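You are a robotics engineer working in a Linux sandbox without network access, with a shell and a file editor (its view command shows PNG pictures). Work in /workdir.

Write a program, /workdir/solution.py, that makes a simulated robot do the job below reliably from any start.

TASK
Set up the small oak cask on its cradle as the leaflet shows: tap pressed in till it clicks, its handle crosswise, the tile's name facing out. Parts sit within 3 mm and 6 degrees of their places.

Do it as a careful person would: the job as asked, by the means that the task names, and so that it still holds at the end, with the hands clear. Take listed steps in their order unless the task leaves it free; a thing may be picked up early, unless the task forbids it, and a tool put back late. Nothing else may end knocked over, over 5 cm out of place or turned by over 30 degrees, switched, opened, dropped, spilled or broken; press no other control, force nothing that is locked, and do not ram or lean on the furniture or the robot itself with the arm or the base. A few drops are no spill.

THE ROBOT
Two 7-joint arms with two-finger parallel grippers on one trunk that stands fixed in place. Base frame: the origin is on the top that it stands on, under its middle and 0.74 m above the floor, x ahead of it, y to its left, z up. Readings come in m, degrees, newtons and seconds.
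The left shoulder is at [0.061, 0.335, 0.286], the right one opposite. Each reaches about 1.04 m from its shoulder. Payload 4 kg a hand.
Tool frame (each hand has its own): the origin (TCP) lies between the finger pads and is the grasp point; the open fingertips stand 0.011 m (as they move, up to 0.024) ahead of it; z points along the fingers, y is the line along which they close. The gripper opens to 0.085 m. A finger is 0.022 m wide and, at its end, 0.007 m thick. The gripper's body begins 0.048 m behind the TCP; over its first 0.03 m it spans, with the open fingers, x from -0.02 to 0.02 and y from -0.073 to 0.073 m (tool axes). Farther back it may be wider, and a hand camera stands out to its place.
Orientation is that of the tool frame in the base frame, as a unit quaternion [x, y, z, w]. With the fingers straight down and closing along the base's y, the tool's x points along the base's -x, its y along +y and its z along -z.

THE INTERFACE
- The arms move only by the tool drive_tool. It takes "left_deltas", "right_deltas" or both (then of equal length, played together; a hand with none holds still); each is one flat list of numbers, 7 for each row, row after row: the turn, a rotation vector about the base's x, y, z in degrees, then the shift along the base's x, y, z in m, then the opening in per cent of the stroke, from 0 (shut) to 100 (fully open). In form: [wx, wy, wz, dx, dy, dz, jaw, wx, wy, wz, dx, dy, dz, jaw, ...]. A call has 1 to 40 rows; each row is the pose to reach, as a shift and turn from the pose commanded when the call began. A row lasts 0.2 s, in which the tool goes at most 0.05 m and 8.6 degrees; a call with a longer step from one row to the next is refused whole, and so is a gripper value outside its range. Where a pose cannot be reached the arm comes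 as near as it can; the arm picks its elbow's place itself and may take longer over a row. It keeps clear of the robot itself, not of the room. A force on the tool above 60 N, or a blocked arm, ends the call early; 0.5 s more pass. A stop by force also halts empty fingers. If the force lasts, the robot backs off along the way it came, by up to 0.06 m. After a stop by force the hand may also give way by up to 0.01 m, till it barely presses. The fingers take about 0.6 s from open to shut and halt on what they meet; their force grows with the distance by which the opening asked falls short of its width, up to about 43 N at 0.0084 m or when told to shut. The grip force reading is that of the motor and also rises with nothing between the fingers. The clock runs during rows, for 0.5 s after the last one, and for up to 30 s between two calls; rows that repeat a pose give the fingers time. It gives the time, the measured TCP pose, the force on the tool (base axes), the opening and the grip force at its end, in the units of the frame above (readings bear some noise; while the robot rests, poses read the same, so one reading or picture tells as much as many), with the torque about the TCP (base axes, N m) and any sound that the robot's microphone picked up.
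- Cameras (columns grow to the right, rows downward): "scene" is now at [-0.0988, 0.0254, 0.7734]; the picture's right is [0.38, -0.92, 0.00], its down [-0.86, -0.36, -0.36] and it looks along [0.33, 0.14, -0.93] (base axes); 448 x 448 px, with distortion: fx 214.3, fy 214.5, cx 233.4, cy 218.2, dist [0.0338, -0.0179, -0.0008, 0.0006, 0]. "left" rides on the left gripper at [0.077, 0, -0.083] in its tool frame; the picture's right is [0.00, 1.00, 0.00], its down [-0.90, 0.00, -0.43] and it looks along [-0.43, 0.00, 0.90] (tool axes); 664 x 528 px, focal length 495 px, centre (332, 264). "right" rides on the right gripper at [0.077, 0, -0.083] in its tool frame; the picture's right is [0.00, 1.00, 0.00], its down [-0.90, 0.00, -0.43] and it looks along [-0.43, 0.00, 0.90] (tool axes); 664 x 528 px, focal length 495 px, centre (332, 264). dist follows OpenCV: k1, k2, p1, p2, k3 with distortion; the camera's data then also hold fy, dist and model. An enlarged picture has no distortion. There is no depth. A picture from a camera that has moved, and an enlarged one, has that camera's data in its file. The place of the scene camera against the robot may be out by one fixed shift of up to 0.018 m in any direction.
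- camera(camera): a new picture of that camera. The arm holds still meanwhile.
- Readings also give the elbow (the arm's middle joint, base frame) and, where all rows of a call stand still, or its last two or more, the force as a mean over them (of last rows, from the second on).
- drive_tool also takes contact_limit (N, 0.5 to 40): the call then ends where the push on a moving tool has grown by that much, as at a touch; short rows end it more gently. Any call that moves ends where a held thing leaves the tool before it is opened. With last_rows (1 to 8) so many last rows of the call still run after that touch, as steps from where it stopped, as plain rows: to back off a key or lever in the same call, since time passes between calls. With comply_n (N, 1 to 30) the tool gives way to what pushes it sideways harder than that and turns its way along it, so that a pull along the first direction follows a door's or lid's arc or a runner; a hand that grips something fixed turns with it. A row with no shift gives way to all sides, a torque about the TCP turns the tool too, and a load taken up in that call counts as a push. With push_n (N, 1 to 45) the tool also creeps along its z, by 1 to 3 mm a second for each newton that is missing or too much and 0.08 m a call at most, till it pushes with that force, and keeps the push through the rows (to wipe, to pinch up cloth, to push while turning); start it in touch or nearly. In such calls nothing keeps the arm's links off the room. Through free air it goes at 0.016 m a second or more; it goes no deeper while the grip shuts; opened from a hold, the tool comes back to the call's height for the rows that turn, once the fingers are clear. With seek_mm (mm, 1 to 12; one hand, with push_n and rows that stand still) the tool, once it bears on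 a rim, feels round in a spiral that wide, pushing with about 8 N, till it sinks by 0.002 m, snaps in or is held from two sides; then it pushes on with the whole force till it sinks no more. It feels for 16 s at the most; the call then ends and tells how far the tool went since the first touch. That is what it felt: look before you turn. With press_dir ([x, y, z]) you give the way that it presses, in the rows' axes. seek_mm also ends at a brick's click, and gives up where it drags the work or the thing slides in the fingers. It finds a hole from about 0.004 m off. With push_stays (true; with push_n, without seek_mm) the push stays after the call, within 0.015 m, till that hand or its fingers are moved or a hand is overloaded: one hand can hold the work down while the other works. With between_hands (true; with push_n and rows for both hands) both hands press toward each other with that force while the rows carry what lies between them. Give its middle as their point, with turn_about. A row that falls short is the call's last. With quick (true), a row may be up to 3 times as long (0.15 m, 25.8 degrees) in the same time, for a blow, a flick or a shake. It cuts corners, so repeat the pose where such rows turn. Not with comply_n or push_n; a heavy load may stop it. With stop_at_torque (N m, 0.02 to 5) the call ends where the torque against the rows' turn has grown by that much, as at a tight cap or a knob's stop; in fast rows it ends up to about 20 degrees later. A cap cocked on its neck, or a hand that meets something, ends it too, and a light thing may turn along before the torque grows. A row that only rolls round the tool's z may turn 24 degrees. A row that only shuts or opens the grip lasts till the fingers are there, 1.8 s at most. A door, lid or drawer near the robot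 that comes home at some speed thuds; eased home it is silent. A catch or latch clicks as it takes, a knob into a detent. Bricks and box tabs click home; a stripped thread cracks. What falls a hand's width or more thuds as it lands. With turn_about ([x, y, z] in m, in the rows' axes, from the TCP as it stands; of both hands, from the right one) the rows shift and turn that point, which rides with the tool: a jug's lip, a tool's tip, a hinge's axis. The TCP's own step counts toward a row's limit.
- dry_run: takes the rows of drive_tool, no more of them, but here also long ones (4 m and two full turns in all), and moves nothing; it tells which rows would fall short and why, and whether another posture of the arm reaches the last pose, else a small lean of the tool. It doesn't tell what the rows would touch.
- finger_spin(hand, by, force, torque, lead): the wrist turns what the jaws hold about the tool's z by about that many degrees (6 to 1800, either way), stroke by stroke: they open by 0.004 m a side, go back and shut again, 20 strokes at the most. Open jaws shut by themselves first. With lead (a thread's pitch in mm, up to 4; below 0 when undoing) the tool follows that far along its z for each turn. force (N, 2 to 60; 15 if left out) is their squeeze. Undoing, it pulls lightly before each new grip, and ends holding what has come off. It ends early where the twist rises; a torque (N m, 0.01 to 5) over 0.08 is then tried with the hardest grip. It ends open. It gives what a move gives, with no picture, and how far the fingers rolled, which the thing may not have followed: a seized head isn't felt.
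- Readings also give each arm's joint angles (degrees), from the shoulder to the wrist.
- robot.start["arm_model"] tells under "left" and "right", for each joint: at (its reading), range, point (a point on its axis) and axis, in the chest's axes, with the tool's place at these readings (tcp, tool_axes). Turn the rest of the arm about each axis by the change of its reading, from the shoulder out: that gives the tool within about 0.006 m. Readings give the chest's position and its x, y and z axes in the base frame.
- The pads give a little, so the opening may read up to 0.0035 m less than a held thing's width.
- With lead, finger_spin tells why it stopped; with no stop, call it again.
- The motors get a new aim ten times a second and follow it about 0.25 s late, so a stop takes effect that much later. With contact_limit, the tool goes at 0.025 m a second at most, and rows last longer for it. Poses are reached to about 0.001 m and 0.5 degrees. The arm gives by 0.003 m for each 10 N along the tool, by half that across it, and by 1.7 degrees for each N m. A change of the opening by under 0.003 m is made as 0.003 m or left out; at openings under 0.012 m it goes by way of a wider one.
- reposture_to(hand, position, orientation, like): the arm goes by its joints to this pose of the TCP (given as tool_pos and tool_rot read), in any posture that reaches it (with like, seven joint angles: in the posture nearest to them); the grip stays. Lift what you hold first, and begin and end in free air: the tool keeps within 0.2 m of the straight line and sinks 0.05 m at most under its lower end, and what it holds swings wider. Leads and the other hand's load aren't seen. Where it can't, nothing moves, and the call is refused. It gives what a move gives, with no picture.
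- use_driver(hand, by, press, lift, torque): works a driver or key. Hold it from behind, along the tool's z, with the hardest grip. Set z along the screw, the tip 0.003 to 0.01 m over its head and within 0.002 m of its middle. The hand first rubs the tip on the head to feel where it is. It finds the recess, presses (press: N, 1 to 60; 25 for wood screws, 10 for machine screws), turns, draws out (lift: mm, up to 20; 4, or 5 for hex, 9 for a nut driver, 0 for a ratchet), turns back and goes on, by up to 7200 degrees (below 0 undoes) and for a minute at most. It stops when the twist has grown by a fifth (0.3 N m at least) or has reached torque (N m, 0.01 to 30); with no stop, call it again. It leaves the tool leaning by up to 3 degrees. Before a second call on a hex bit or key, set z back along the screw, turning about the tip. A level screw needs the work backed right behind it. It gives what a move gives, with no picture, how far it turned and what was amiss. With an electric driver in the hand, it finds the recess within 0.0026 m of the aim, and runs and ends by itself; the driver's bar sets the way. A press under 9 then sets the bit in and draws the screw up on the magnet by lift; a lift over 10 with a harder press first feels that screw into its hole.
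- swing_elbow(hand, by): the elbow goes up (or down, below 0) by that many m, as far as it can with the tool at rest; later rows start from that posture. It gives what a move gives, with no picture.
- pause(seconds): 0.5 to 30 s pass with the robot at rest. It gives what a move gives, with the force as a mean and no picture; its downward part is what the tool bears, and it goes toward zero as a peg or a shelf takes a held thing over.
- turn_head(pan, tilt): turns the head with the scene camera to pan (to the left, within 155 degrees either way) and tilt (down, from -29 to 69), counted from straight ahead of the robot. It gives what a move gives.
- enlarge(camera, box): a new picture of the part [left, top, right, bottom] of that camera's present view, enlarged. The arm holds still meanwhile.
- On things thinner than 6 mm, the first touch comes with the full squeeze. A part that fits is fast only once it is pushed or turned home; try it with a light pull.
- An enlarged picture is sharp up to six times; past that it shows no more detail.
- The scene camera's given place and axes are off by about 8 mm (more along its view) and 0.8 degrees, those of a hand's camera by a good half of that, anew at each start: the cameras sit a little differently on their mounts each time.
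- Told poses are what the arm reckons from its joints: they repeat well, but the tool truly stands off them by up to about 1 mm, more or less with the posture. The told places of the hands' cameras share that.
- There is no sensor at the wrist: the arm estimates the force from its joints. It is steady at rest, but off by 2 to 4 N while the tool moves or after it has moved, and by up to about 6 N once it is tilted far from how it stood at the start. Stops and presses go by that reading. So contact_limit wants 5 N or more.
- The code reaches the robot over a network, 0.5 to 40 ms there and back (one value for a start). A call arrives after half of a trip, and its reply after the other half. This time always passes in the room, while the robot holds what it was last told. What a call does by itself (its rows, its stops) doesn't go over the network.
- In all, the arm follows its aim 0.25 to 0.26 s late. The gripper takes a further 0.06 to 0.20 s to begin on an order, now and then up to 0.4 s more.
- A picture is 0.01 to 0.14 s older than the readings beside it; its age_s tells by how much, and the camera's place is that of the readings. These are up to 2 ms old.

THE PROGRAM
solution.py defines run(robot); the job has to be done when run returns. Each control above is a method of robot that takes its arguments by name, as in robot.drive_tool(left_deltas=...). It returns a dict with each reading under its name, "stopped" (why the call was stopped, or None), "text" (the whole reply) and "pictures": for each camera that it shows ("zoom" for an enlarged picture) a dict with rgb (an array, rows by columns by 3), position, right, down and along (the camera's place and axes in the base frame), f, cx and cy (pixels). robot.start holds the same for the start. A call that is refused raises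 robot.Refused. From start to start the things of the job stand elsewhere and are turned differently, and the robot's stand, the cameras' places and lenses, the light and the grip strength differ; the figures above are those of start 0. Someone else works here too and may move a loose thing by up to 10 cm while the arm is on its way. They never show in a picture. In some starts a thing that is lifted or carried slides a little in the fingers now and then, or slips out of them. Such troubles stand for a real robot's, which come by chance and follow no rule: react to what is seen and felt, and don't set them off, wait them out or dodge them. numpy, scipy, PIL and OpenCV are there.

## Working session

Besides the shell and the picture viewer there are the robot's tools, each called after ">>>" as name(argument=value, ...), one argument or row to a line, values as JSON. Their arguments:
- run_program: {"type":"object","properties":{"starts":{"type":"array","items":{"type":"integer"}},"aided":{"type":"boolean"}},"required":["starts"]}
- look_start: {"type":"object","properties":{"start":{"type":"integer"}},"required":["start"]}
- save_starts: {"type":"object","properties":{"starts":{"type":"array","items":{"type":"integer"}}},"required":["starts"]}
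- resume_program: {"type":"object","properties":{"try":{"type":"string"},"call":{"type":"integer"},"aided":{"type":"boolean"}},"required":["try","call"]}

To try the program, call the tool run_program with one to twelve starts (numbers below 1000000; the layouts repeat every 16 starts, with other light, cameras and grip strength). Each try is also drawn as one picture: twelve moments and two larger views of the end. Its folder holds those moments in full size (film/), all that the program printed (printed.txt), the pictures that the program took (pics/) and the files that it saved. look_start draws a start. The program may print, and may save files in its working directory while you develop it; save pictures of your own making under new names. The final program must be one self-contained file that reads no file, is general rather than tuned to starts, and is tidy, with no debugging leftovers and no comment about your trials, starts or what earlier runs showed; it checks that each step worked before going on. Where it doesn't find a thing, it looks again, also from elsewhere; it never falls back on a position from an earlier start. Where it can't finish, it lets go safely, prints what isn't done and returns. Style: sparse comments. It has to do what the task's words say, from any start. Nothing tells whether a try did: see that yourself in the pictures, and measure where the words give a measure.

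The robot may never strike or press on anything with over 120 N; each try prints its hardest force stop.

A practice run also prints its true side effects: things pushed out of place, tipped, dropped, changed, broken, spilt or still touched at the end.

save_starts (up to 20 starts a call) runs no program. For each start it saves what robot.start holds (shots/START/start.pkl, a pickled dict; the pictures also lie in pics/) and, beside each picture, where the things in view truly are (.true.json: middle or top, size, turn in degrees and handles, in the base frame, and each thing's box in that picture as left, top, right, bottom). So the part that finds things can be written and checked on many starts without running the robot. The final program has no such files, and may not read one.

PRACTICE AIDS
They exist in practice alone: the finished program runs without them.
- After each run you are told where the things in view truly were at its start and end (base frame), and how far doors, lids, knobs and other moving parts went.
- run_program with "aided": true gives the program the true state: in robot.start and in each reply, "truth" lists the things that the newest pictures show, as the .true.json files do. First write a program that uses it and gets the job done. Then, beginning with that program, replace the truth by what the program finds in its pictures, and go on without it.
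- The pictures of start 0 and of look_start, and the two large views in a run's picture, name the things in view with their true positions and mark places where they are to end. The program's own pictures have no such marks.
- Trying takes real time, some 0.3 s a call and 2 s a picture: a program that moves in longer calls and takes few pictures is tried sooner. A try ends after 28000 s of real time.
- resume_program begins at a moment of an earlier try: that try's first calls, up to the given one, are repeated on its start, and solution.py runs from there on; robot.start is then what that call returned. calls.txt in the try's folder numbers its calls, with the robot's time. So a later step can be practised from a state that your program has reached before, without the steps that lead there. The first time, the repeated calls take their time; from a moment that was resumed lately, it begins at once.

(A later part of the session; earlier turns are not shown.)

```bash
cd /workdir && cat src/60_job.py src/65_cask.py src/70_run.py
```

```text
# ---------------------------------------------------------------- how each part is held and where it goes

def grip(side, lean, tip, width):
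    """The tool's pose on a part, from where its fingertips are (mm)."""
    return back(hover(side, lean, np.array(tip) * MM), fingertip(width * MM))


@dataclass
class Grip:
    """The tool's pose on a part; the jaws open by spare beyond its width, and let go of it short of its seat."""
    hold: np.ndarray
    width: float
    cost: float
    spare: float = 0.02
    short: float = 0.0

    @property
    def opening(self):
        return min(self.width + self.spare, 0.085)

    @property
    def release(self):
        return self.opening - self.spare / 3


def grips(sides, leans, tip, width):
    return [Grip(grip(side, lean, tip, width), width * MM, abs(lean - leans[0]) / 4) for side in sides for lean in leans]


@dataclass
class Fitting:
    """A part goes into seat on its support, from depth (m) along out, and is pressed at butt (mm) with force (N)."""
    part: Part
    hand: Hand
    grips: list
    support: Part
    seat: np.ndarray
    depth: float
    turns: tuple = (0,)
    butt: tuple = (0, 0, 0)
    force: float = 0
    out: tuple = (0, 0, 1)
    steady: bool = False
    clicks: bool = False
    grip: Grip = None
    source: np.ndarray = None

    def goal(self, height=0.0):
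        return self.support.place @ self.seat @ shift(height * np.array(self.out))

    @property
    def proud(self):
        return (inv(self.goal()) @ self.part.place)[:3, 3] @ self.out

    def way_in(self, option, goal):
        """The tool's poses from above the seat till the part is pressed home."""
        end = above(goal, option.short) @ option.hold
        entry = goal @ shift((self.depth + 0.025) * np.array(self.out)) @ option.hold
        return [entry, end, back(end, 0.04), goal @ self.thumb(option.hold)]

    def thumb(self, hold):
        """The pose on the part of shut fingers that press on its butt, turned as they are in hold."""
        corner = 0.007 * np.clip(-5 * hold[:3, 0] @ self.out, -1, 1) * hold[:3, 0]
        return back(pose(hold[:3, :3], np.array(self.butt) * MM - corner), fingertip(0))


ROUND = tuple(range(0, 360, 30))
LEANS = (0, -15, 15, -30, 30)
SADDLE = shift(0, 0, 0.1183)
SADDLED = (0.4, 3, 0.3, 0.3, 2, 0.3)
PINCHED = (3, 3, 3, 3, 2, 3)
RIM = shift(0, -0.072, 0.05)
SAG = RIM @ turn(EX, -11.7) @ shift(0, 0.074, -0.049)
HALF_SAG = between(np.eye(4), SAG, 0.5)
HOLD_DOWN = 44
NUDGES = ((0, 0), (0, 0), (2, 0), (-2, 0), (0, 1.2), (0, -1.2), (4, 0), (-4, 0))


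def rim_grip(slew):
    """The tool's pose on the cask with the top of the blind end's rim between the pads, slew degrees off its axis."""
    a = np.radians(slew)
    tip = np.array([-slew ** 2 / 270, -71.9 - 6.3 * np.sin(a) + 4.7 * np.cos(a), 49.3]) * MM
    ahead = np.array([-np.sin(a), np.cos(a), 0])
    return back(frame(ahead, np.cross(ahead, EZ), tip), fingertip(0.01))


def tipped(rest, degrees, drawn=0.0):
    """The cask's pose with its blind end raised over the far saddle's edge, and drawn back over that by so many mm."""
    def heel(y):
        return shift(0, y * MM, -belly(y) * MM)

    return rest @ heel(50) @ turn(EX, -degrees) @ inv(heel(50 + drawn))


def way_up(rest):
    """The cask's poses off its chock, tipped so that it hangs under the pinch with little leverage on it."""
    way = [tipped(rest, degrees, degrees) for degrees in (7, 16, 25)]
    return [*way, above(way[-1], 0.028)]


def way_over(rest, seat):
    """The cask's poses on from there, till it hangs just over its seat."""
    return [above(tipped(rest, 36, 30), 0.085), above(tipped(seat, 36), 0.075), above(tipped(seat, 25), 0.03)]


def tile_grips():
    return [Grip(grip(side, lean, (way * lean / 3, 0, 18), 8.2), 0.0082, abs(lean) / 4)
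            for side, way in ((0, -1), (180, 1)) for lean in LEANS]


def tap_grips():
    on_block = grips((180,), (20, 15, 25, 10, 30), (0, 0, -7), 23.8) + grips((0,), (-30, -35, -40, -45), (3, 0, -6), 23.8)
    on_shank = [Grip(turn(EX, roll) @ grip(180, lean, (26 + 0.3 * lean, 0, abs(roll) / 3 - 9), 19), 0.0195, 10 + abs(roll) / 2, 0.01)
                for roll in (-15, -11, -7, 7, 11, 15) for lean in (10, 15, 20)]
    return on_block + on_shank


def handle_grips():
    on_faces = [Grip(grip(side, lean, (0, 0, 30), 10), 0.01, 15 + abs(lean) / 4, 0.0055, 0.01)
                for side in (90, 270) for lean in range(-25, 26, 5)]
    return grips((0, 180), (*LEANS, -10, 10), (0, 0, 23), 38) + on_faces


# ---------------------------------------------------------------- the job

class Job(Bench):
    def __init__(self, robot):
        super().__init__(robot)
        self.home = {self.left: hover(30, 0, (0.36, 0.64, 0.3)), self.right: hover(30, 0, (0.4, -0.25, 0.3))}
        self.held_down = False
        self.fittings = {job.part: job for job in (
            Fitting(self.tile, self.right, tile_grips(), self.cradle, flat(0.088, 0, 90, 0.014), 0.01),
            Fitting(self.cup, self.right, grips(ROUND, LEANS[:3], (0, 0, 10), 55.5),
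                    self.cradle, shift(0, 0.1163, 0.012), 0.004, ROUND),
            Fitting(self.tap, self.left, tap_grips(), self.cask, flat(0, 0.1165, -90, -0.0265), 0.018,
                    butt=(-13, 0, -3), force=52, out=(-1, 0, 0), steady=True, clicks=True),
            Fitting(self.handle, self.left, handle_grips(), self.tap, shift(0, 0, -0.0063), 0.0177,
                    (0, 180), (0, 0, 44), 16, steady=True),
            Fitting(self.bung, self.left, grips(ROUND, LEANS, (0, 0, 20), 27.2),
                    self.cask, shift(0, 0, 0.046), 0.016, ROUND, (0, 0, 34), 28),
            Fitting(self.peg, self.right, grips(ROUND, LEANS, (0, 0, 22), 12.7),
                    self.bung, shift(0, 0, 0.016), 0.018, ROUND, (0, 0, 40), 16))}

    def other(self, hand):
        return self.right if hand is self.left else self.left

    def park(self, hand):
        if hand is self.right:
            self.let_up()
        if apart(hand.place, self.home[hand])[0] > 0.02:
            hand.travel([self.home[hand]])

    def look_round(self):
        def over(x, y):
            return np.array([x, y, 0])

        self.survey(self.left, {self.tap_holder: (over(0.28, 0.52), 0.26)},
                    [(over(0.27, 0.49), 0.52, 0), (over(0.27, 0.47), 0.44, -70, 15), (over(0.27, 0.47), 0.36, 70, 20),
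                     (over(0.33, 0.68), 0.5, 40), (over(0.35, 0.33), 0.5, -40)])
        self.park(self.left)
        self.survey(self.right, {self.cradle: (over(0.3, 0.17), 0.2), self.cask: (over(0.11, 0.16), 0.16),
                                 self.cup: (over(0.3, -0.08), 0.25), self.tile_holder: (over(0.16, -0.1), 0.22)},
                    [(over(0.24, 0.17), 0.52, 90), (over(0.25, -0.03), 0.54, 30), (over(0.25, 0.12), 0.42, -10, 20),
                     (over(0.25, -0.15), 0.5, 90), (over(0.36, 0.05), 0.55, 0)])

    # ------------------------------------------------------------ small parts

    def plan(self, job):
        """Picks the grip and the turn in the seat that leave most room for gripper, camera and arm; gives the path."""
        part, rooms, plans = job.part, {}, []

        def room(tool, opening):
            key = np.round(tool, 4).tobytes()
            if key not in rooms:
                rooms[key] = min(self.room_for(tool, opening, (part,)) / MM, 14)
                rooms[key] -= 10 * (not self.in_sight(back(tool, 0.03), carry(tool, 0.01 * EZ), (part,)))
            return rooms[key]

        for option in job.grips:
            for yaw in job.turns:
                goal = job.goal() @ turn(EZ, yaw)
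                start, end = part.place @ option.hold, above(goal, option.short) @ option.hold
                least = min(room(start, option.opening), room(end, option.release))
                if least > 0:
                    path = [back(start, 0.05), start, above(start, 0.1), above(between(start, end, 0.5), 0.08),
                            *job.way_in(option, goal)]
                    worth = job.hand.arm.follow(path)[1]
                    plans.append((least + 2 * min(least, 4) + worth - option.cost - apart(start, end)[1] / 30, option, yaw, path))
        score, job.grip, yaw, path = max(plans, key=itemgetter(0), default=(-100, None, 0, None))
        if score < -50:
            raise Trouble(f'no room to take the {part.name}')
        job.seat = job.seat @ turn(EZ, yaw)
        return path

    def take(self, job):
        part, hand = job.part, job.hand
        hand.travel(self.plan(job))
        self.see(hand, part)
        hand.move(back(part.place @ job.grip.hold, 0.035), opening=job.grip.opening)
        hand.move(part.place @ job.grip.hold, step=0.006)
        self.see(hand, part)
        hand.open(0)
        if abs(hand.width - job.grip.width) > 0.003:
            hand.open(job.grip.opening)
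            raise Trouble(f'missed the {part.name}')
        job.source, T = part.place, inv(hand.place) @ part.place
        centred = shift(0, -carry(T, job.grip.hold[:3, 3])[1], 0) @ T
        part.expect(hand, centred, HELD)
        hand.move(above(hand.place, 0.025), step=0.006)

    def carry_to(self, hand, part, goal):
        """Carries the held part to goal over the lowest way that is clear."""
        end = goal @ inv(part.T)
        load = carry(part.T, part.shape.edges(EX + EY + EZ)[0])
        for height in np.arange(max(hand.place[2, 3], end[2, 3]) + 0.01, 0.4, 0.02):
            way = [above(T, height - T[2, 3]) for T in (hand.place, end)]
            if all(min(self.room_for(T, hand.width, (part,)), self.clearance(carry(T, load), (part,))) > 0.018
                   for T in interpolate(way, 0.025, 10)):
                break
        hand.move(*way, end, step=0.025, swing=5)

    def try_in(self, job, nudge):
        """One gentle try at the seat, off the aim by nudge (mm along and across the camera's line of sight)."""
        part, hand = job.part, job.hand

        def tool_at(height, aside=(0, 0, 0)):
            return shift(aside) @ job.goal(height) @ inv(part.T)

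        hand.move(tool_at(job.depth + 0.007), step=0.008)
        if self.study(hand.look(), job.support, part)[part] < SEEN:
            raise Missing(part)
        out = job.goal()[:3, :3] @ job.out
        across = unit(np.cross(out, hand.place[:3, 0] + hand.place[:3, 2] / 2))
        aside = (nudge[0] * np.cross(across, out) + nudge[1] * across) * MM
        hand.move(tool_at(job.depth + 0.002, aside), step=0.003)
        hand.zero()
        hand.reach(tool_at(max(job.depth - 0.007, -0.001), aside), step=0.002)
        if job.proud < job.depth - 0.002 and job.depth > 0.007 and hand.load @ out < 9:
            hand.reach(tool_at(job.grip.short - 0.001, aside / 2), step=0.003)
        return job.proud < job.grip.short + 0.4 * (job.depth - job.grip.short)

    def set_in(self, job):
        part, hand = job.part, job.hand
        self.carry_to(hand, part, job.goal(job.depth + 0.03))
        self.see(hand, part, on=job.support)
        try:
            if not any(self.try_in(job, nudge) for nudge in NUDGES):
                raise Trouble(f'the {part.name} did not go in')
        except Trouble:
            if hand.width > job.grip.width / 2:
                hand.reach(job.goal(job.depth + 0.03) @ inv(part.T), step=0.008)
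            raise
        part.sit(job.support, job.seat, LOOSE)
        part.T = above(part.T, -job.grip.short)
        hand.open(job.grip.release)
        hand.move(back(hand.place, 0.04), step=0.012)
        self.see(hand, part)

    def press_home(self, job):
        """Presses the part in with shut fingers; one that clicks, till it does."""
        hand, heard = job.hand, len(self.readings['sounds'])
        out = job.goal()[:3, :3] @ job.out
        thumb = job.goal(max(job.proud, 0)) @ job.thumb(job.grip.hold)
        lifted = shift(0.007 * out) @ thumb
        hand.move(back(lifted, 0.03), step=0.012, opening=0)
        hand.move(lifted, step=0.008)
        hand.zero()
        hand.reach(thumb, step=0.003)

        def press(force):
            backing = {self.right: HOLD_DOWN * EZ - job.clicks * np.clip(force - 12, 0, 26) * out}
            bear({hand: force * out, **(backing if job.steady else {})})

        def clicked():
            return any('snap' in sound or 'click' in sound for sound in self.readings['sounds'][heard:])

        for force in np.arange(10, job.force + 1, 6):
            press(force)
            if clicked():
                break
        for _ in range(4):
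            press(0)
            if hand.load @ out < 5:
                break
        hand.reach(lifted, back(lifted, 0.03), step=0.008)
        hand.open(job.grip.opening)
        if job.clicks:
            if not clicked():
                raise Trouble(f'the {job.part.name} did not click')
            job.part.expect(job.support, job.seat, SEATED)
            job.clicks = job.force = 0
        self.see(hand, job.part)

    def fit_part(self, part):
        job, in_hand = self.fittings[part], part.held
        if not job.steady:
            self.park(self.other(job.hand))
        if part.parent is not job.support:
            if not in_hand:
                self.take(job)
            if job.steady:
                self.hold_down()
            if in_hand:
                job.hand.travel([above(T, 0.03) for T in job.way_in(job.grip, job.goal())])
            self.set_in(job)
        if job.force:
            if job.steady:
                self.hold_down()
            self.press_home(job)
        self.confirm(job)

    def confirm(self, job):
        distance, degrees = apart(job.part.T, job.seat)
        if distance > 0.003 or degrees > 5:
            job.part.come_loose()
            raise Trouble(f'the {job.part.name} does not sit right')
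        job.part.sit(job.support, job.seat, SEATED)

    def read_tile(self):
        """Finds out which face of the tile bears the name."""
        tile = self.tile
        for _ in range(2):
            facing = yaw_of(tile.place) - 90
            sides = facing + np.array([0, 25, -25, 50, -50])
            for viewpoint in self.viewpoints(self.right, carry(tile.place, 0.024 * EZ), 0.24, sides, (40, 30))[:1]:
                self.right.travel([viewpoint])
                view = self.right.look()
                if self.study(view, tile)[tile] < SEEN:
                    raise Missing(tile)
                if printed(view, tile):
                    return
            tile.expect(tile.parent, tile.T @ turn(EZ, 180), SEATED)
        raise Trouble('saw no name on the tile')

    # ------------------------------------------------------------ the cask

    def plan_cask(self):
        """Picks how far the fingers on the rim are slewed to the front; gives their pose on the cask and the path."""
        cask, seat, plans = self.cask.place, self.cradle.T @ SADDLE, []

        def room(*way):
            return min(self.room_along(way, 0.024) / MM, 8)

        for slew in range(10, 56, 5):
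            hold = rim_grip(slew)
            start, end = cask @ hold, seat @ inv(HALF_SAG) @ hold
            carried = [T @ inv(HALF_SAG) @ hold for T in (*way_up(cask), *way_over(cask, seat))]
            least, near = max(((room(T, start), T) for T in (cask @ shift(x, -0.024, 0) @ hold for x in (0, 0.008, -0.008))),
                              key=itemgetter(0))
            least = min(least, self.room_for(end, 0.01, (self.cask,)) / MM)
            for swing, out in ((0, 0), (8, 0.01), (0, -0.01), (20, 0.03)) if least > 0 else ():
                via = pose((turn(EZ, swing) @ near)[:3, :3], near[:3, 3] + [out, 0, 0.075])
                path = [above(seat @ hold, 0.125), via, near, start, *carried, end]
                worth = self.right.arm.follow(path)[1]
                if worth > -50 and (clear := min(least, room(*path[:3]))) > 0:
                    plans.append((2 * clear + min(worth, 5) - abs(slew - 30) / 4, hold, path))
        if not plans:
            raise Trouble('no room to take the cask')
        return max(plans, key=itemgetter(0))[1:]

    def take_cask(self):
        """Pinches the top of the rim at the blind end, since the belly is too wide for the jaws."""
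        hand, cask = self.right, self.cask
        hold, path = self.plan_cask()
        hand.open(0.024)
        hand.travel(path)
        self.left.travel([gaze(carry(self.cradle.T, (0, 0.04, 0.11)), 0.34, 65, 45)])
        hand.move(path[1])
        self.see(hand, cask)
        hand.move(cask.place @ hold @ inv(path[3]) @ path[2], step=0.02)
        self.see(hand, cask)
        try:
            hand.move(cask.place @ hold, step=0.004, contact_limit=10)
            self.see(hand, cask)
            hand.open(0)
            if abs(hand.width - 0.01) > 0.003:
                raise Trouble('missed the cask')
        except Trouble:
            self.leave_rim()
            raise

    def leave_rim(self):
        self.right.open(0.024)
        self.right.reach(shift(-0.03 * self.cask.place[:3, 1]) @ self.right.place, step=0.006)

    def carry_cask(self):
        """Hangs the cask over and lowers it on its heel; the wedge-shaped rim hinges in the pinch, by up to SAG."""
        hand, cask = self.right, self.cask
        rest, pinch, width = cask.place, inv(hand.place) @ cask.place, hand.width
        cask.expect(hand, pinch @ SAG, PINCHED)

        def follow(relation, *way, **how):
            hand.move(*(T @ inv(relation) for T in way), **how)

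        follow(pinch @ HALF_SAG, *way_up(rest), step=0.007, swing=2.5)
        if hand.width < width - 0.0008:
            follow(pinch @ HALF_SAG, *way_up(rest)[-2::-1], rest, step=0.007, swing=2.5)
            cask.expect(None, rest, LOOSE)
            raise Trouble('the cask slid in the pinch')
        follow(pinch @ HALF_SAG, *way_over(rest, self.cradle.T @ SADDLE), step=0.015, swing=3)
        self.study(self.left.look(), self.cradle, cask)
        sunk = -np.degrees(untwist(inv(pinch @ HALF_SAG) @ cask.T)[3])
        cask.expect(hand, cask.T @ RIM @ turn(EX, sunk) @ inv(RIM), PINCHED)
        follow(cask.T, *(tipped(self.cradle.T @ SADDLE, degrees) for degrees in (25, 16, 7)), step=0.006, swing=2)
        self.study(self.left.look(), self.cradle, cask)
        follow(cask.T, above(self.cradle.T @ SADDLE, 0.001), step=0.003, swing=1.5)
        hand.reach(above(hand.place, -0.003), step=0.002)

    def seat_cask(self):
        cask = self.cask
        if cask.parent is not self.cradle:
            self.take_cask()
            try:
                self.carry_cask()
                cask.sit(self.cradle, SADDLE, (1, 3, 2, 2, 3, 2))
            except Trouble as trouble:
                if cask.held:
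                    if self.right.width > 0.005:
                        self.right.reach(above(self.right.place, -0.15), step=0.005, contact_limit=5)
                    cask.come_loose()
                trouble.lost = cask
                raise
            finally:
                self.leave_rim()
            self.see(self.left, cask)
        error = untwist(inv(SADDLE) @ cask.T)
        if np.abs(error[[0, 2]]).max() > 0.002 or abs(error[1]) > 0.006 or apart(cask.T, SADDLE)[1] > 3.5:
            cask.come_loose()
            raise Trouble('the cask does not sit right')
        cask.sit(self.cradle, SADDLE, SADDLED)

    def hold_down(self):
        """Bears on the cask with open fingers, so that it neither slides nor tips under the other hand."""
        hand, astride = self.right, grip(-90, 10, (0, -32, 51.3), 64)
        if not self.held_down:
            hand.open(0.064)
            hand.travel([back(self.cask.place @ astride, 0.06), self.cask.place @ astride])
            self.see(hand, self.cask)
            hand.move(above(self.cask.place @ astride, 0.008), step=0.012)
            hand.zero()
            self.held_down = True
            hand.reach(above(self.cask.place @ astride, -0.003), step=0.003)
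        for _ in range(8):
            if np.linalg.norm(hand.load - HOLD_DOWN * EZ) < 5:
                return
            bear({hand: HOLD_DOWN * EZ})
        if hand.load[2] < HOLD_DOWN - 10:
            raise Trouble('could not hold the cask down')

    def let_up(self):
        while self.held_down:
            before = self.right.load[2]
            bear({self.right: -5 * EZ})
            self.held_down = 5 < self.right.load[2] < before

    def inspect(self, *parts):
        """Looks at the cradle from the front, where shifts along the cask show best."""
        self.park(self.right)
        self.left.open(0.085)
        self.left.travel([gaze(carry(self.cradle.T, (0, 0.03, 0.1)), 0.33, 10, 42)])
        self.see(self.left, self.cradle, *parts)

    def centre_cask(self, tolerance=0.0016):
        """Pushes the cask along its saddles, by the top of a rim, till it lies in their middle."""
        hand = self.left
        for pushes in range(4):
            self.inspect(self.cask)
            offset = self.cask.T[1, 3]
            if abs(offset) < min(tolerance + 0.0003 * pushes, 0.0026):
                return
            end = np.sign(offset)
            touch = self.cradle.T @ SADDLE @ grip(90 * end, 0, (0, 91 * end, 41), 0)
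            clear = shift(self.cradle.T[:3, 1] * (offset + 0.005 * end)) @ touch
            hand.open(0)
            hand.travel([above(clear, 0.04), touch])
            self.see(hand, self.cask)
            touch = self.cask.place @ grip(90 * end, 0, (0, 91 * end, 41), 0)
            hand.move(shift(self.cradle.T[:3, 1] * 0.005 * end) @ touch, step=0.01)
            hand.reach(shift(-self.cradle.T[:3, 1] * (offset + 0.0013 * end)) @ touch, step=0.001)
            hand.move(clear, step=0.003)
        raise Trouble('the cask is off the middle of the cradle')

    # ------------------------------------------------------------ troubles

    def spot(self, view, part, last):
        """Whether the view shows the part where it was, in its seat, or lying about."""
        places, lying = [(part.parent, part.T)], LOOSE if part is self.cask else STANDING
        if part in self.fittings:
            places.append((self.fittings[part].support, self.fittings[part].seat))
        elif part is self.cask:
            places.append((self.cradle, SADDLE))
        for parent, T in places:
            part.expect(parent, T, LOOSE if parent else lying)
            if self.study(view, part)[part] > 0.65:
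                return True
        if self.discover(view, part, last, 0.16):
            part.expect(None, part.T, lying)
            if self.study(view, part)[part] > 0.65:
                return True
        part.expect(*places[0], LOOSE if places[0][0] else lying)
        return False

    def find_again(self, part):
        """Looks from several sides for a part, and for what it sits on."""
        last = part.place[:3, 3] * [1, 1, 0]
        hand = self.left if last[1] > 0.3 else self.right
        for viewpoint in self.viewpoints(hand, last, 0.42, (0, 70, -70), (0, 20)):
            hand.travel([viewpoint])
            view = hand.look()
            if all(self.spot(view, link, last) for link in part.chain):
                return self.park(hand)
        raise Trouble(f'lost the {part.name}')

    def recover(self, trouble):
        """Takes the hands out of the way, and looks for whatever has been moved or dropped."""
        lost = trouble.lost
        for part, job in self.fittings.items():
            if part.held and job.hand.width < job.grip.width / 2:
                part.come_loose()
                lost = part
        if apart(self.cask.T, SADDLE)[0] > 0.006 and self.cask.parent is self.cradle:
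            lost = self.cask
        self.park(self.left)
        self.park(self.right)
        if lost:
            self.find_again(lost)

    def insist(self, step, *arguments):
        for _ in range(4):
            try:
                return step(*arguments)
            except Trouble as trouble:
                print(f'Trying again: {trouble}.')
                self.recover(trouble)
        return step(*arguments)

    def put_back(self, job):
        part, hand = job.part, job.hand
        hand.travel([above(job.source, 0.04) @ inv(part.T)])
        self.study(hand.look(), part)
        hand.reach(job.source @ inv(part.T), step=0.004, contact_limit=8)
        hand.open(job.grip.release)
        hand.reach(back(hand.place, 0.04), step=0.012)

    def withdraw(self):
        """Puts whatever is held back where it came from, and takes the hands away."""
        for job in self.fittings.values():
            if job.part.held and job.hand.width > job.grip.width / 2:
                with suppress(Trouble):
                    self.park(self.other(job.hand))
                    self.put_back(job)
        for hand in (self.left, self.right):
            with suppress(Trouble):
                self.park(hand)

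    def check_all(self):
        for part, job in self.fittings.items():
            if part.parent is not job.support:
                self.fit_part(part)
        self.centre_cask(0.0022)
        self.see(self.left, *self.fittings)
        for job in self.fittings.values():
            self.confirm(job)


def run(robot):
    job = Job(robot)
    steps = [('finding the parts', job.look_round),
             ('finding the name on the tile', job.read_tile),
             ('the tile', job.fit_part, job.tile),
             ('the cup', job.fit_part, job.cup),
             ('the cask', job.seat_cask),
             ('the tap', job.fit_part, job.tap),
             ('the handle', job.fit_part, job.handle),
             ('centring the cask', job.centre_cask),
             ('the bung', job.fit_part, job.bung),
             ('the vent peg', job.fit_part, job.peg),
             ('the last check', job.check_all)]
    try:
        while steps:
            job.insist(*steps[0][1:])
            del steps[0]
        print('The cask is set up.')
    except (Trouble, robot.Refused) as trouble:
        print(f'Gave up, since {trouble}. Not done: {", ".join(name for name, *_ in steps)}.')
    job.withdraw()
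```

```bash
cd /workdir && cat src/00_geom.py src/10_shape.py src/20_parts.py
```

```text
"""Sets up the table cask: tile, cup, cask, tap, handle, bung and vent peg, in the leaflet's order."""
from contextlib import suppress
from dataclasses import dataclass
from functools import cached_property
from operator import itemgetter

import cv2
import numpy as np
from scipy.spatial import cKDTree
from scipy.spatial.transform import Rotation

MM = 0.001
EX, EY, EZ = np.eye(3)


class Trouble(Exception):
    """A step that could not be finished; lost is a part that has to be looked for again."""
    lost = None


class Missing(Trouble):
    def __init__(self, part):
        super().__init__(f'the {part.name} is not where it was expected')
        self.lost = None if part.held else part


# ---------------------------------------------------------------- poses

def unit(v):
    v = np.asarray(v, float)
    return v / np.linalg.norm(v, axis=-1, keepdims=True)


def pose(R=None, p=(0, 0, 0)):
    T = np.eye(4)
    T[:3, :3] = np.eye(3) if R is None else R
    T[:3, 3] = p
    return T


def shift(*p):
    return pose(None, np.ravel(p))


def turn(axis, degrees):
    return pose(Rotation.from_rotvec(unit(axis) * degrees, degrees=True).as_matrix())


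def twist(v):
    return pose(Rotation.from_rotvec(v[3:]).as_matrix(), v[:3])


def untwist(T):
    return np.r_[T[:3, 3], Rotation.from_matrix(T[:3, :3]).as_rotvec()]


def inv(T):
    return pose(T[:3, :3].T, -T[:3, :3].T @ T[:3, 3])


def adjoint(T):
    R = T[:3, :3]
    return np.block([[R, np.cross(T[:3, 3], R.T).T], [0 * R, R]])


def carry(T, P):
    return np.asarray(P, float) @ T[:3, :3].T + T[:3, 3]


def frame(z, x, p=(0, 0, 0)):
    z = unit(z)
    x = unit(x - z * np.dot(x, z))
    return pose(np.column_stack([x, np.cross(z, x), z]), p)


def flat(x, y, yaw=0.0, z=0.0):
    return shift(x, y, z) @ turn(EZ, yaw)


def yaw_of(T):
    return np.degrees(np.arctan2(T[1, 0], T[0, 0]))


def angle(a, b):
    return np.degrees(np.arccos(np.clip(unit(a) @ unit(b), -1, 1)))


def apart(A, B):
    """Distance (m) and angle (degrees) between two poses."""
    v = untwist(inv(A) @ B)
    return np.linalg.norm(v[:3]), np.degrees(np.linalg.norm(v[3:]))


def between(A, B, t):
    w = Rotation.from_matrix(B[:3, :3] @ A[:3, :3].T).as_rotvec()
    return pose(Rotation.from_rotvec(w * t).as_matrix() @ A[:3, :3], A[:3, 3] + t * (B[:3, 3] - A[:3, 3]))


def interpolate(way, step, swing):
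    """Poses along way, at most step (m) and swing (degrees) apart, and closer at either end."""
    marks = np.r_[0, np.cumsum([max(d / step, a / swing, 1e-6) for d, a in map(apart, way, way[1:])])]
    speed = np.ones(int(np.ceil(marks[-1])) + 2 * (marks[-1] > 1))
    speed[[0, -1]] = 0.5
    rows = []
    for s in np.interp(np.cumsum(speed) / speed.sum() * marks[-1], marks, range(len(way))):
        i = min(int(s), len(way) - 2)
        rows.append(between(way[i], way[i + 1], s - i))
    return rows


# ---------------------------------------------------------------- shapes (sizes in mm)

class Shape:
    """A part's edges and volume, in its own frame."""

    def __init__(self, spacing):
        self.spacing = spacing
        self.curves, self.cones, self.solids, self.hollows = [], [], [], []

    def count(self, length):
        return max(2, int(length / self.spacing))

    def path(self, *corners, closed=False):
        corners = np.array(corners + corners[:1] * closed, float)
        for a, b in zip(corners, corners[1:]):
            n = self.count(np.linalg.norm(b - a))
            P = a + np.linspace(0, 1, 2 * n + 1)[1::2, None] * (b - a)
            self.curves.append((P * MM, np.tile(unit(b - a), (n, 1))))

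    def arc(self, at, radius, height, first=0, last=360):
        n = self.count(radius * np.radians(last - first))
        a = np.radians(np.linspace(first, last, 2 * n + 1)[1::2])
        P = np.c_[radius * np.cos(a), radius * np.sin(a), np.full(n, height)]
        self.curves.append((carry(at, P * MM), np.c_[-np.sin(a), np.cos(a), 0 * a] @ at[:3, :3].T))

    def prism(self, outline, low, high, at=np.eye(4), hollow=False, edges='lhs'):
        """A convex outline (anticlockwise) drawn out along z; edges at its low and high end and its sides."""
        xy = np.array(outline, float)
        normal = unit(np.roll(xy, -1, 0) - xy) @ [[0, -1], [1, 0]]
        reach = (normal * xy).sum(1)

        def depth(P):
            Q = carry(inv(at), P) / MM
            return np.minimum((reach - Q[:, :2] @ normal.T).min(1), np.minimum(Q[:, 2] - low, high - Q[:, 2]))

        (self.hollows if hollow else self.solids).append(depth)
        ends = [carry(at, np.c_[xy, np.full(len(xy), z)] * MM) / MM for z in (low, high)]
        for key, end in zip('lh', ends):
            if key in edges:
                self.path(*end, closed=True)
        if 's' in edges:
            for a, b in zip(*ends):
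                self.path(a, b)

    def box(self, x, y, z, **how):
        self.prism([(x[0], y[0]), (x[1], y[0]), (x[1], y[1]), (x[0], y[1])], *z, **how)

    def lathe(self, profile, rings=(), at=np.eye(4), hollow=False):
        """A profile of (radius, height) turned about z; rings are the corners that show as circles."""
        r, z = np.array(profile, float).T

        def depth(P):
            Q = carry(inv(at), P) / MM
            side = np.interp(Q[:, 2], z, r) - np.hypot(Q[:, 0], Q[:, 1])
            return np.minimum(side, np.minimum(Q[:, 2] - z[0], z[-1] - Q[:, 2]))

        (self.hollows if hollow else self.solids).append(depth)
        for i in rings:
            self.arc(at, r[i], z[i])
        for i in range(len(r) - 1):
            if not hollow and z[i + 1] - z[i] > 1.5:
                n = self.count(z[i + 1] - z[i])
                self.cones.append((at, r[i] * MM, z[i] * MM, r[i + 1] * MM, z[i + 1] * MM, n))

    def depth(self, P):
        """How many mm each point lies inside the part; below 0 outside."""
        d = np.max([f(P) for f in self.solids], axis=0)
        for f in self.hollows:
            d = np.minimum(d, -f(P))
        return d

    def edges(self, eye):
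        """Points and directions of the creases, and of the outline as it is seen from eye."""
        curves = list(self.curves)
        for at, r0, z0, r1, z1, n in self.cones:
            e = carry(inv(at), eye)
            cosine = (r0 + (r1 - r0) / (z1 - z0) * (e[2] - z0)) / max(np.hypot(e[0], e[1]), 1e-6)
            if abs(cosine) < 0.97:
                for a in np.arctan2(e[1], e[0]) + np.arccos(cosine) * np.array([1, -1]):
                    A, B = carry(at, [[r * np.cos(a), r * np.sin(a), z] for r, z in ((r0, z0), (r1, z1))])
                    curves.append((A + np.linspace(0, 1, 2 * n + 1)[1::2, None] * (B - A), np.tile(unit(B - A), (n, 1))))
        return np.vstack([c[0] for c in curves]), np.vstack([c[1] for c in curves])

    def finish(self):
        P = np.vstack([self.edges(eye)[0] for eye in (EX + 0.1 * EY, EY + 0.1 * EZ, EZ + 0.1 * EX)])
        self.low, self.high = P.min(0) - 0.004, P.max(0) + 0.004
        return self

    def hides(self, eye, P):
        """Which points the part hides from eye."""
        ray = unit(eye - P)
        with np.errstate(divide='ignore', invalid='ignore'):
            bounds = (np.array([self.low, self.high])[:, None] - P) / ray
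        near = np.maximum(np.nanmax(bounds.min(0), axis=1), 0.0008)
        far = np.minimum(np.nanmin(bounds.max(0), axis=1), np.linalg.norm(eye - P, axis=1))
        hidden = far > near
        if hidden.any():
            t = near[hidden, None] + (far - near)[hidden, None] * np.linspace(0, 1, 32) ** 2
            Q = P[hidden, None] + t[..., None] * ray[hidden, None]
            hidden[hidden] = (self.depth(Q.reshape(-1, 3)).reshape(t.shape) > 0.15).any(1)
        return hidden


ALONG_X = frame(EX, EY)
ALONG_Y = frame(EY, EZ)


# ---------------------------------------------------------------- the parts, as the leaflet draws them

def cradle_shape():
    """Origin: the bench under the seated cask's middle; x to the slot, y to the ring."""
    s = Shape(5)
    s.box((-60.5, 101.5), (-94, 159.8), (0, 10.8))
    s.box((78.1, 97.9), (-35.8, 35.8), (10.8, 24), edges='hs')
    s.box((-5.3, 5.3), (-36, 36), (10.8, 40.5), edges='h')
    saddle = shift(0, 0, 0.1185) @ ALONG_Y
    s.lathe([(60, -60), (60, 60)], at=saddle, hollow=True)
    for near, far in ((36, 50), (-50, -36)):
        s.box((-56, 56), (near, far), (10.8, 83), edges='s')
        for side in (1, -1):
            s.path((48 * side, near, 83), (56 * side, near, 83), (56 * side, far, 83), (48 * side, far, 83))
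        for y in (near, far):
            s.arc(saddle, 60, y, 128, 232)
    s.spacing = 3
    s.box((83.2, 92.8), (-29, 29), (10.8, 24.01), hollow=True, edges='h')
    for radius in (24.4, 28.2):
        s.arc(shift(0, 0.1163, 0), radius, 15.5)
    return s.finish()


def belly(y):
    return 62 - 10.1 * (y / 80) ** 2


def cask_shape():
    """Origin: its middle; y to the tap hole, z to the bung hole."""
    s = Shape(5)
    s.lathe([(belly(y), y) for y in np.linspace(-80, 80, 11)], (0, 10), ALONG_Y)
    for y in (22, 32, 62, 75, -22, -32, -62, -75):
        s.arc(ALONG_Y, belly(y) + 0.3, y)
    s.lathe([(44.8, 65.7), (44.8, 80), (44.8, 120)], (0, 1), ALONG_Y, True)
    s.lathe([(44.8, -120), (44.8, -80), (44.8, -65.7)], (1, 2), ALONG_Y, True)
    s.spacing = 1.5
    s.arc(np.eye(4), 11, 61.6)
    s.arc(shift(0, 0, -0.0265) @ ALONG_Y, 7.4, 65.7)
    return s.finish()


def holder_shape(length):
    s = Shape(5)
    s.box((-length / 2, length / 2), (-35, 35), (0, 24))
    return s.finish()


def tile_shape():
    """Origin: the middle of its foot; the name faces -y."""
    s = Shape(2)
    s.prism([(0, -26.8), (1.8, -28.1), (40, -28.1), (40, 28.1), (1.8, 28.1), (0, 26.8)], -4.05, 4.05, ALONG_Y)
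    return s.finish()


def cup_shape():
    s = Shape(3)
    s.lathe([(21.4, 0), (23.8, 3.2), (23.9, 6.9), (28, 30)], (0, 1, 2, 3))
    s.lathe([(19.5, 5.5), (24.4, 30.01)], (0, 1), hollow=True)
    return s.finish()


def tap_shape():
    """Origin: the middle of its block; x to the tip, z to the handle's hole."""
    s = Shape(2)
    s.box((-12, 12.5), (-11.8, 11.8), (-12, 11.4))
    s.lathe([(10.2, 12.5), (9.1, 42.3), (10.9, 46.7), (10.9, 50.8), (7.3, 50.81), (7.3, 64.7), (5.6, 68.9)], (3, 6), ALONG_X)
    s.lathe([(5, -28), (5, -12)], (0,))
    s.spacing = 1.2
    s.lathe([(5.4, -6.3), (5.4, 10.5), (5.9, 11.41)], (0, 2), hollow=True)
    return s.finish()


def handle_shape():
    """Origin: its foot; the bar runs along y."""
    s = Shape(2)
    half = [(8, 22), (19, 30), (19, 40), (15, 44)]
    s.prism(half + [(-y, z) for y, z in half[::-1]], -5, 5, ALONG_X)
    s.lathe([(3.7, 0), (5.2, 3.1), (5.2, 22)], (0,))
    return s.finish()


def bung_shape():
    s = Shape(2)
    s.lathe([(8.5, 0), (10.6, 4.3), (10.6, 16), (13.6, 23.3), (13.6, 34)], (0, 3, 4))
    s.spacing = 1.2
    s.arc(np.eye(4), 4.4, 34)
    return s.finish()


def peg_shape():
    s = Shape(1.2)
    s.lathe([(1.95, 0), (3.2, 3.3), (3.2, 18.5), (6.35, 24), (6.35, 36), (4, 39)], (0, 5))
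    return s.finish()


def fingertip(width):
    """How far the fingertips stand ahead of the TCP at this opening (both in m)."""
    def rise(w):
        return np.sqrt(0.057 ** 2 - (w / 2 - 0.005) ** 2)

    return 0.0111 + 0.0116 * (rise(width) - rise(0.085)) / (rise(0) - rise(0.085))


def fingers(width):
    s = Shape(1.5)
    tip = fingertip(width) / MM
    for side in (1, -1):
        pad, seam, back = side * (width / MM / 2 + np.array([0.05, 1.55, 6.65]))
        s.path((11, seam, tip - 4.7), (11, seam, tip - 37.5), (11, back, tip - 37.5), (11, back, tip - 4.7))
        s.path((9.55, pad, tip - 1.4), (9.55, back, tip - 1.4))
        if width > 0.03:
            s.path((6.3, pad, tip), (-6.3, pad, tip))
            s.path((-11, pad, tip - 4.7), (-11, pad, tip - 30))
        s.box((-11, 11), sorted((pad, back)), (tip - 37.5, tip - 3), edges='')
        s.box((-8, 8), sorted((pad, back)), (tip - 37.5, tip), edges='')
        s.box((-7, 7), sorted((pad + 3 * side, pad + 16 * side)), (tip - 70, tip - 13), edges='')
    s.low, s.high = np.array([-0.012, -0.065, -0.06]), np.array([0.012, 0.065, 0.026])
    return s
```

```bash
cd /workdir && cat src/30_fit.py src/35_find.py
```

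```text
# ---------------------------------------------------------------- fitting shapes to pictures

CAMERA = frame([-np.sin(np.radians(25.5)), 0, np.cos(np.radians(25.5))], EY, [0.077, 0, -0.083])


class Body:
    """Something with a pose to be found: T is the estimate, drawn toward prior by sigma (mm, degrees).

    All three count in the frame of its parent: another body, a hand, or None for the base.
    """

    def __init__(self, shape, T, sigma=(1,) * 6, parent=None):
        self.shape = shape
        self.expect(parent, T, sigma)

    def expect(self, parent, T, sigma):
        self.parent, self.T, self.prior = parent, T, T
        self.sigma = np.r_[np.array(sigma[:3]) * MM, np.radians(sigma[3:])]

    @property
    def place(self):
        return self.parent.place @ self.T if self.parent else self.T

    @property
    def chain(self):
        return [*self.parent.chain, self] if isinstance(self.parent, Body) else [self]


class View:
    """One picture with its camera; mount is the camera's error on its mount, slack the arm's at this pose."""

    def __init__(self, picture, hand):
        self.rgb = np.ascontiguousarray(picture['rgb'][..., :3])
        self.soft = cv2.GaussianBlur(self.rgb.astype(np.float32), (0, 0), 0.7)
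        self.f, self.centre = picture['f'], np.array([picture['cx'], picture['cy']]) - 0.5
        axes = np.column_stack([picture[k] for k in ('right', 'down', 'along')])
        self.told = pose(Rotation.from_matrix(axes).as_matrix(), picture['position'])
        self.hand, self.mount = hand, hand.mount
        self.slack = Body(None, np.eye(4), (0.6, 0.6, 0.6, 0.12, 0.12, 0.12))
        self.fingers = Body(fingers(hand.width), np.eye(4), parent=hand)

    @property
    def tool(self):
        return self.told @ self.slack.T @ inv(CAMERA)

    @property
    def camera(self):
        return self.told @ self.slack.T @ self.mount.T

    def seen(self, body):
        """The body's pose in the camera's frame."""
        if body.parent is self.hand:
            return inv(self.camera) @ self.tool @ body.T
        return inv(self.camera) @ body.place

    def pixels(self, Q):
        return self.f * Q[..., :2] / np.maximum(Q[..., 2:], 1e-3) + self.centre

    def project(self, P):
        return self.pixels(carry(inv(self.camera), P))

    def inside(self, uv, border=3):
        return ((uv > border) & (uv < np.array(self.rgb.shape[1::-1]) - 1 - border)).all(-1)

    def outline(self, body, others=(), whole=False):
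        """The body's visible edge points: in its frame, in the picture, and their normals there."""
        M = self.seen(body)
        P, D = body.shape.edges(inv(M)[:3, 3])
        Q = carry(M, P)
        keep = (whole | self.inside(self.pixels(Q))) & (Q[:, 2] > 0.03)
        for other in {body} if whole and body.parent is not self.hand else {body, self.fingers, *others}:
            back = inv(self.seen(other))
            keep[keep] = ~other.shape.hides(back[:3, 3], carry(back, Q[keep]))
        P, Q, D = P[keep], Q[keep], D[keep] @ M[:3, :3].T
        uv = self.pixels(Q)
        along = self.pixels(Q + 1e-4 * D) - uv
        keep = np.linalg.norm(along, axis=1) > 0.2e-4 * self.f / Q[:, 2]
        return P[keep], uv[keep], unit(along[keep]) @ [[0, 1], [-1, 0]]

    def telling(self, body, P, normal):
        """How much each edge point tells: all alike, but on a held part as much as it moves when that slides."""
        if body.parent is not self.hand:
            return np.ones(len(P))
        Q = carry(self.seen(body), P)
        g = np.c_[normal, -(normal * Q[:, :2]).sum(1) / Q[:, 2]] @ CAMERA[:3, :3].T
        return np.hypot(g[:, 0], g[:, 2]) + 0.1

    def profiles(self, uv, normal, steps):
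        """Colours across each edge point."""
        grid = uv[:, None] + steps[:, None] * normal[:, None]
        side = 1.3 * normal[:, None, ::-1] * [1, -1]
        maps = [(grid + k * side).astype(np.float32) for k in (-1, 0, 1)]
        return sum(cv2.remap(self.soft, m, None, cv2.INTER_LINEAR, borderMode=cv2.BORDER_REPLICATE) for m in maps) / 3

    @cached_property
    def warmth(self):
        """How much redder than the bench each pixel is."""
        ratio = np.log((self.soft[..., 0] + 4) / (self.soft[..., 2] + 4))
        pale = ratio[(ratio > -0.15) & (ratio < 0.55) & (self.soft[..., 1] > 0.5 * np.median(self.soft[..., 1]))]
        return cv2.blur(ratio - (np.median(pale) if pale.size else 0.25), (3, 3))

    @cached_property
    def ridges(self):
        """For eight directions, how clear an edge passes near each pixel."""
        gx, gy = (cv2.Sobel(np.sqrt(self.soft), cv2.CV_32F, *d, scale=1 / 8) for d in ((1, 0), (0, 1)))
        a, b = (gx * gx - gy * gy).sum(2), 2 * (gx * gy).sum(2)
        size = np.hypot(a, b) + 1e-9
        clear = size / (size + 0.2 ** 2)
        turns = np.arange(8) * np.pi / 4
        maps = [(clear * np.maximum((a * np.cos(t) + b * np.sin(t)) / size, 0) ** 2).astype(np.float32) for t in turns]
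        return np.array([cv2.GaussianBlur(cv2.dilate(m, np.ones((5, 5))), (0, 0), 1.5) for m in maps])

    def sample(self, image, uv, *layer):
        u, v = np.moveaxis(np.clip(np.rint(uv).astype(int), 0, np.array(self.rgb.shape[1::-1]) - 1), -1, 0)
        return image[(*layer, v, u)]

    def rate(self, body, shifts, points=80):
        """How well the body's edges would agree for each of these shifts (camera axes)."""
        M = self.seen(body)
        P, _, normal = self.outline(body, whole=True)
        if len(P) < 12:
            return np.zeros(len(shifts))
        total = self.telling(body, P, normal).cumsum()
        some = np.searchsorted(total, (np.arange(points) + 0.5) / points * total[-1])
        layer = np.rint(np.arctan2(normal[some, 1], normal[some, 0]) * 8 / np.pi).astype(int) % 8
        uv = self.pixels(carry(M, P[some]) + shifts[:, None])
        return np.where(self.inside(uv), self.sample(self.ridges, uv, layer), 0.25).mean(1)

    def edges_near(self, uv, normal, reach):
        """For each point, the offset of the likeliest edge within reach (pixels) and how clear it is, 0 to 1."""
        steps = np.arange(-2 * int(reach) - 3, 2 * int(reach) + 4) / 2
        colour = self.profiles(uv, normal, steps)
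        slope = np.linalg.norm(colour[:, 2:] - colour[:, :-2], axis=2)
        before, here, after = slope[:, :-2], slope[:, 1:-1], slope[:, 2:]
        score = np.sqrt(here) * ((here >= before) & (here > after)) * np.exp(-(steps[2:-2] / reach) ** 2)
        at = np.arange(len(uv)), score.argmax(1)
        bend = np.minimum(before[at] - 2 * here[at] + after[at], -1e-6)
        offset = steps[2:-2][at[1]] + np.clip(0.25 * (before[at] - after[at]) / bend, -0.25, 0.25)
        contrast = here[at] * np.sqrt(110 / (colour[:, 2:-2][at].mean(1) + 10))
        return offset, np.clip((contrast - 4) / 12, 0, 1) * (score[at] > 0)


def crowded(uv, normal):
    """Points with another edge of the model close beside them."""
    pairs = cKDTree(uv).query_pairs(5.0, output_type='ndarray')
    i, j = pairs.T
    across = np.abs(((uv[j] - uv[i]) * normal[i]).sum(1))
    close = (across > 1.0) & (across < 3.5) & (np.abs((normal[i] * normal[j]).sum(1)) > 0.9)
    return np.isin(np.arange(len(uv)), pairs[close])


def match(view, body, others, reach):
    P, uv, normal = view.outline(body, others)
    if len(P) < 6:
        return None
    offset, clear = view.edges_near(uv, normal, reach)
    weight = clear * np.where(crowded(uv, normal), 0.15, 1)
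    return P, uv + offset[:, None] * normal, normal, weight * min(1, 120 / max(weight.sum(), 1))


def linearise(view, body, P, target, normal):
    """Errors of matched points in pixels, and their slopes for a motion of the body and of the camera."""
    M = view.seen(body)
    Q = carry(M, P)
    error = ((target - view.pixels(Q)) * normal).sum(1)
    g = view.f / Q[:, 2:] * np.c_[normal, -(normal * Q[:, :2]).sum(1) / Q[:, 2]]
    own = g @ M[:3, :3]
    return error, np.c_[own, np.cross(P, own)], -np.c_[g, np.cross(Q, g)]


def fit(pairs, free, others=(), reaches=(8, 5, 3, 2)):
    """Moves the free bodies (parts, mounts, slacks) till the edges agree for each pair of view and body."""
    column = {body: slice(6 * i, 6 * i + 6) for i, body in enumerate(free)}
    size = 6 * len(column)
    for reach in reaches:
        found = [(view, body, match(view, body, others, reach)) for view, body in pairs]
        for scale in (0.6 * reach, 0.35 * reach, 0.25 * reach):
            H, b = np.zeros((size, size)), np.zeros(size)
            for body, c in column.items():
                root = np.kron(np.eye(2), body.T[:3, :3]) / body.sigma[:, None]
                H[c, c] += root.T @ root
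                b[c] += root.T @ root @ untwist(inv(body.T) @ body.prior)
            for view, body, matched in found:
                if matched is None:
                    continue
                error, by_body, by_camera = linearise(view, body, *matched[:3])
                weight = matched[3] / (1 + (error / scale) ** 2) ** 2
                J = np.zeros((len(error), size))
                slopes = {link: by_body @ adjoint(inv(body.place) @ link.place) for link in body.chain}
                slopes.update({view.mount: by_camera, view.slack: by_camera * (body.parent is not view.hand)})
                for what in slopes.keys() & column.keys():
                    J[:, column[what]] = slopes[what]
                H += J.T @ (J * weight[:, None])
                b += J.T @ (weight * error)
            step = np.linalg.solve(H, b)
            for body, c in column.items():
                body.T = body.T @ twist(step[c])


def agreement(view, body, others=()):
    """The share of the body's visible edge points that lie on an edge of the picture."""
    P, uv, normal = view.outline(body, others)
    if len(uv) < 12:
        return 0.0
    offset, clear = view.edges_near(uv, normal, 3)
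    return np.average((np.abs(offset) < 1.3) & (clear > 0.1), weights=view.telling(body, P, normal))


# ---------------------------------------------------------------- finding things

HELD = (0.6, 0.3, 1.2, 1, 1.2, 1)


def grid(*axes):
    return np.stack(np.meshgrid(*axes, indexing='ij'), -1).reshape(-1, len(axes))


def seat_camera(view):
    """Finds the camera's place on its mount from the fingers in the picture."""
    steps = np.arange(-14, 14.1, 0.8) * MM
    shifts = grid(steps, steps, steps)
    view.mount.T = shift(-shifts[view.rate(view.fingers, shifts, 60).argmax()])
    fit([(view, view.fingers)], [view.mount], reaches=(4, 3, 2))


def lock_on(view, body, others):
    """Fits one body from where it is expected, else from the best start nearby; gives its agreement."""
    def settle(T, reaches):
        body.T = T
        fit([(view, body)], [body], others, reaches)
        return agreement(view, body, others), body.T

    expected = body.T
    best = settle(expected, (8, 5, 3))
    if best[0] < 0.8:
        body.T = expected
        steps = np.arange(-0.012, 0.012, 0.003 * max(view.seen(body)[2, 3], 0.1))
        shifts = grid(steps, steps, [0])
        score, T = settle(expected @ shift(shifts[view.rate(body, shifts).argmax()] @ view.seen(body)[:3, :3]), (5, 3, 3))
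        if score > best[0] + 0.12:
            best = score, T
    body.T = best[1]
    return best[0]


def follow_slide(view, body, others):
    """Fits a held part, which may have slid between the pads, most likely straight down; gives its agreement."""
    expected, down = body.T, -view.tool[2, :3]

    def doubt(shifts, degrees):
        sunk = np.maximum(shifts @ down, 0)
        return 20 * np.linalg.norm(shifts - np.multiply.outer(sunk, down), axis=-1) + 3 * sunk + degrees / 70

    def settle(T):
        body.expect(view.hand, T, HELD)
        fit([(view, body)], [body], others, (4, 3, 2))
        moved, score = body.T @ inv(expected), agreement(view, body, others)
        return score - doubt(moved[:3, 3], apart(moved, np.eye(4))[1]), score, body.T

    shifts, guesses = grid(np.arange(-15, 15, 0.6), [0], np.arange(-5, 22, 0.6)) * MM, []
    for tilt in range(-16, 17, 2):
        body.T = turn(EY, tilt) @ expected
        rating = view.rate(body, shifts @ CAMERA[:3, :3]) - doubt(shifts, abs(tilt)) / 2
        guesses.append((rating.max(), shift(shifts[rating.argmax()]) @ body.T))
    starts = [expected, *(T for _, T in sorted(guesses, key=itemgetter(0))[-5:])]
    _, score, T = max(map(settle, starts), key=itemgetter(0))
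    body.expect(view.hand, T, HELD)
    return score


def follow_sag(view, body, others):
    """Fits a part that hangs from the other hand, and may have swung down about its own x; gives its agreement."""
    expected, results = body.T, []
    for degrees in range(0, -20, -6):
        body.T = body.prior = turn(expected[:3, 0], degrees) @ expected
        results.append((lock_on(view, body, others), body.T))
        if results[-1][0] > 0.75:
            break
    score, body.T = max(results, key=itemgetter(0))
    body.prior = body.T
    return score


def search(view, part, rests, centre, radius, others=()):
    """Looks for a part in one of its rest poses within radius of centre; gives its agreement and pose."""
    steps = np.arange(-radius, radius, 0.005 * view.camera[2, 3] + 0.0005)
    spots = grid(centre[0] + steps, centre[1] + steps, [0])
    middle = (part.shape.low + part.shape.high) / 2
    uv = view.project(spots + carry(rests[0], middle) * EZ)
    tinted = cv2.blur(((view.warmth > part.warmth[0]) & (view.warmth < part.warmth[1])).astype(np.float32), (15, 15))
    spots = spots[view.inside(uv) & (view.sample(tinted, uv) > 0.2)]
    trial, guesses = Body(part.shape, np.eye(4)), []
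    cells = np.floor((spots[:, :2] - centre[:2]) / 0.2 + 0.5)
    for cell in np.unique(cells, axis=0):
        near = spots[(cells == cell).all(1)]
        mean = near.mean(0)
        for rest in rests:
            trial.T = shift(mean - carry(rest, middle) * [1, 1, 0]) @ rest
            rating = view.rate(trial, (near - mean) @ view.camera[:3, :3], 60)
            guesses.append((rating.max(), shift(near[rating.argmax()] - mean) @ trial.T))
    results = []
    for _, T in sorted(guesses, key=itemgetter(0))[-8:]:
        trial.expect(None, T, (5, 5, 2, 1, 1, 5))
        fit([(view, trial)], [trial], others, (8, 5, 3))
        shown = len(view.outline(trial, others)[0]) / max(len(view.outline(trial, whole=True)[0]), 1)
        results.append((agreement(view, trial, others) * min(1, shown / 0.8), trial.T))
    return max(results, key=itemgetter(0), default=(0.0, None))


def printed(view, tile):
    """Whether the tile's -y face, which the view has to show, bears the name."""
    face = grid(np.arange(-20, 20, 0.5), [-4.05], np.arange(15, 33, 0.5)) * MM
    dark, light = np.percentile(view.sample(view.soft[..., 1], view.project(carry(tile.place, face))), (5, 80))
    return dark < 0.82 * light


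def turned(rest, step, span=360, middle=0):
    return [turn(EZ, middle + yaw) @ rest for yaw in np.arange(-span / 2, span / 2, step)]
```

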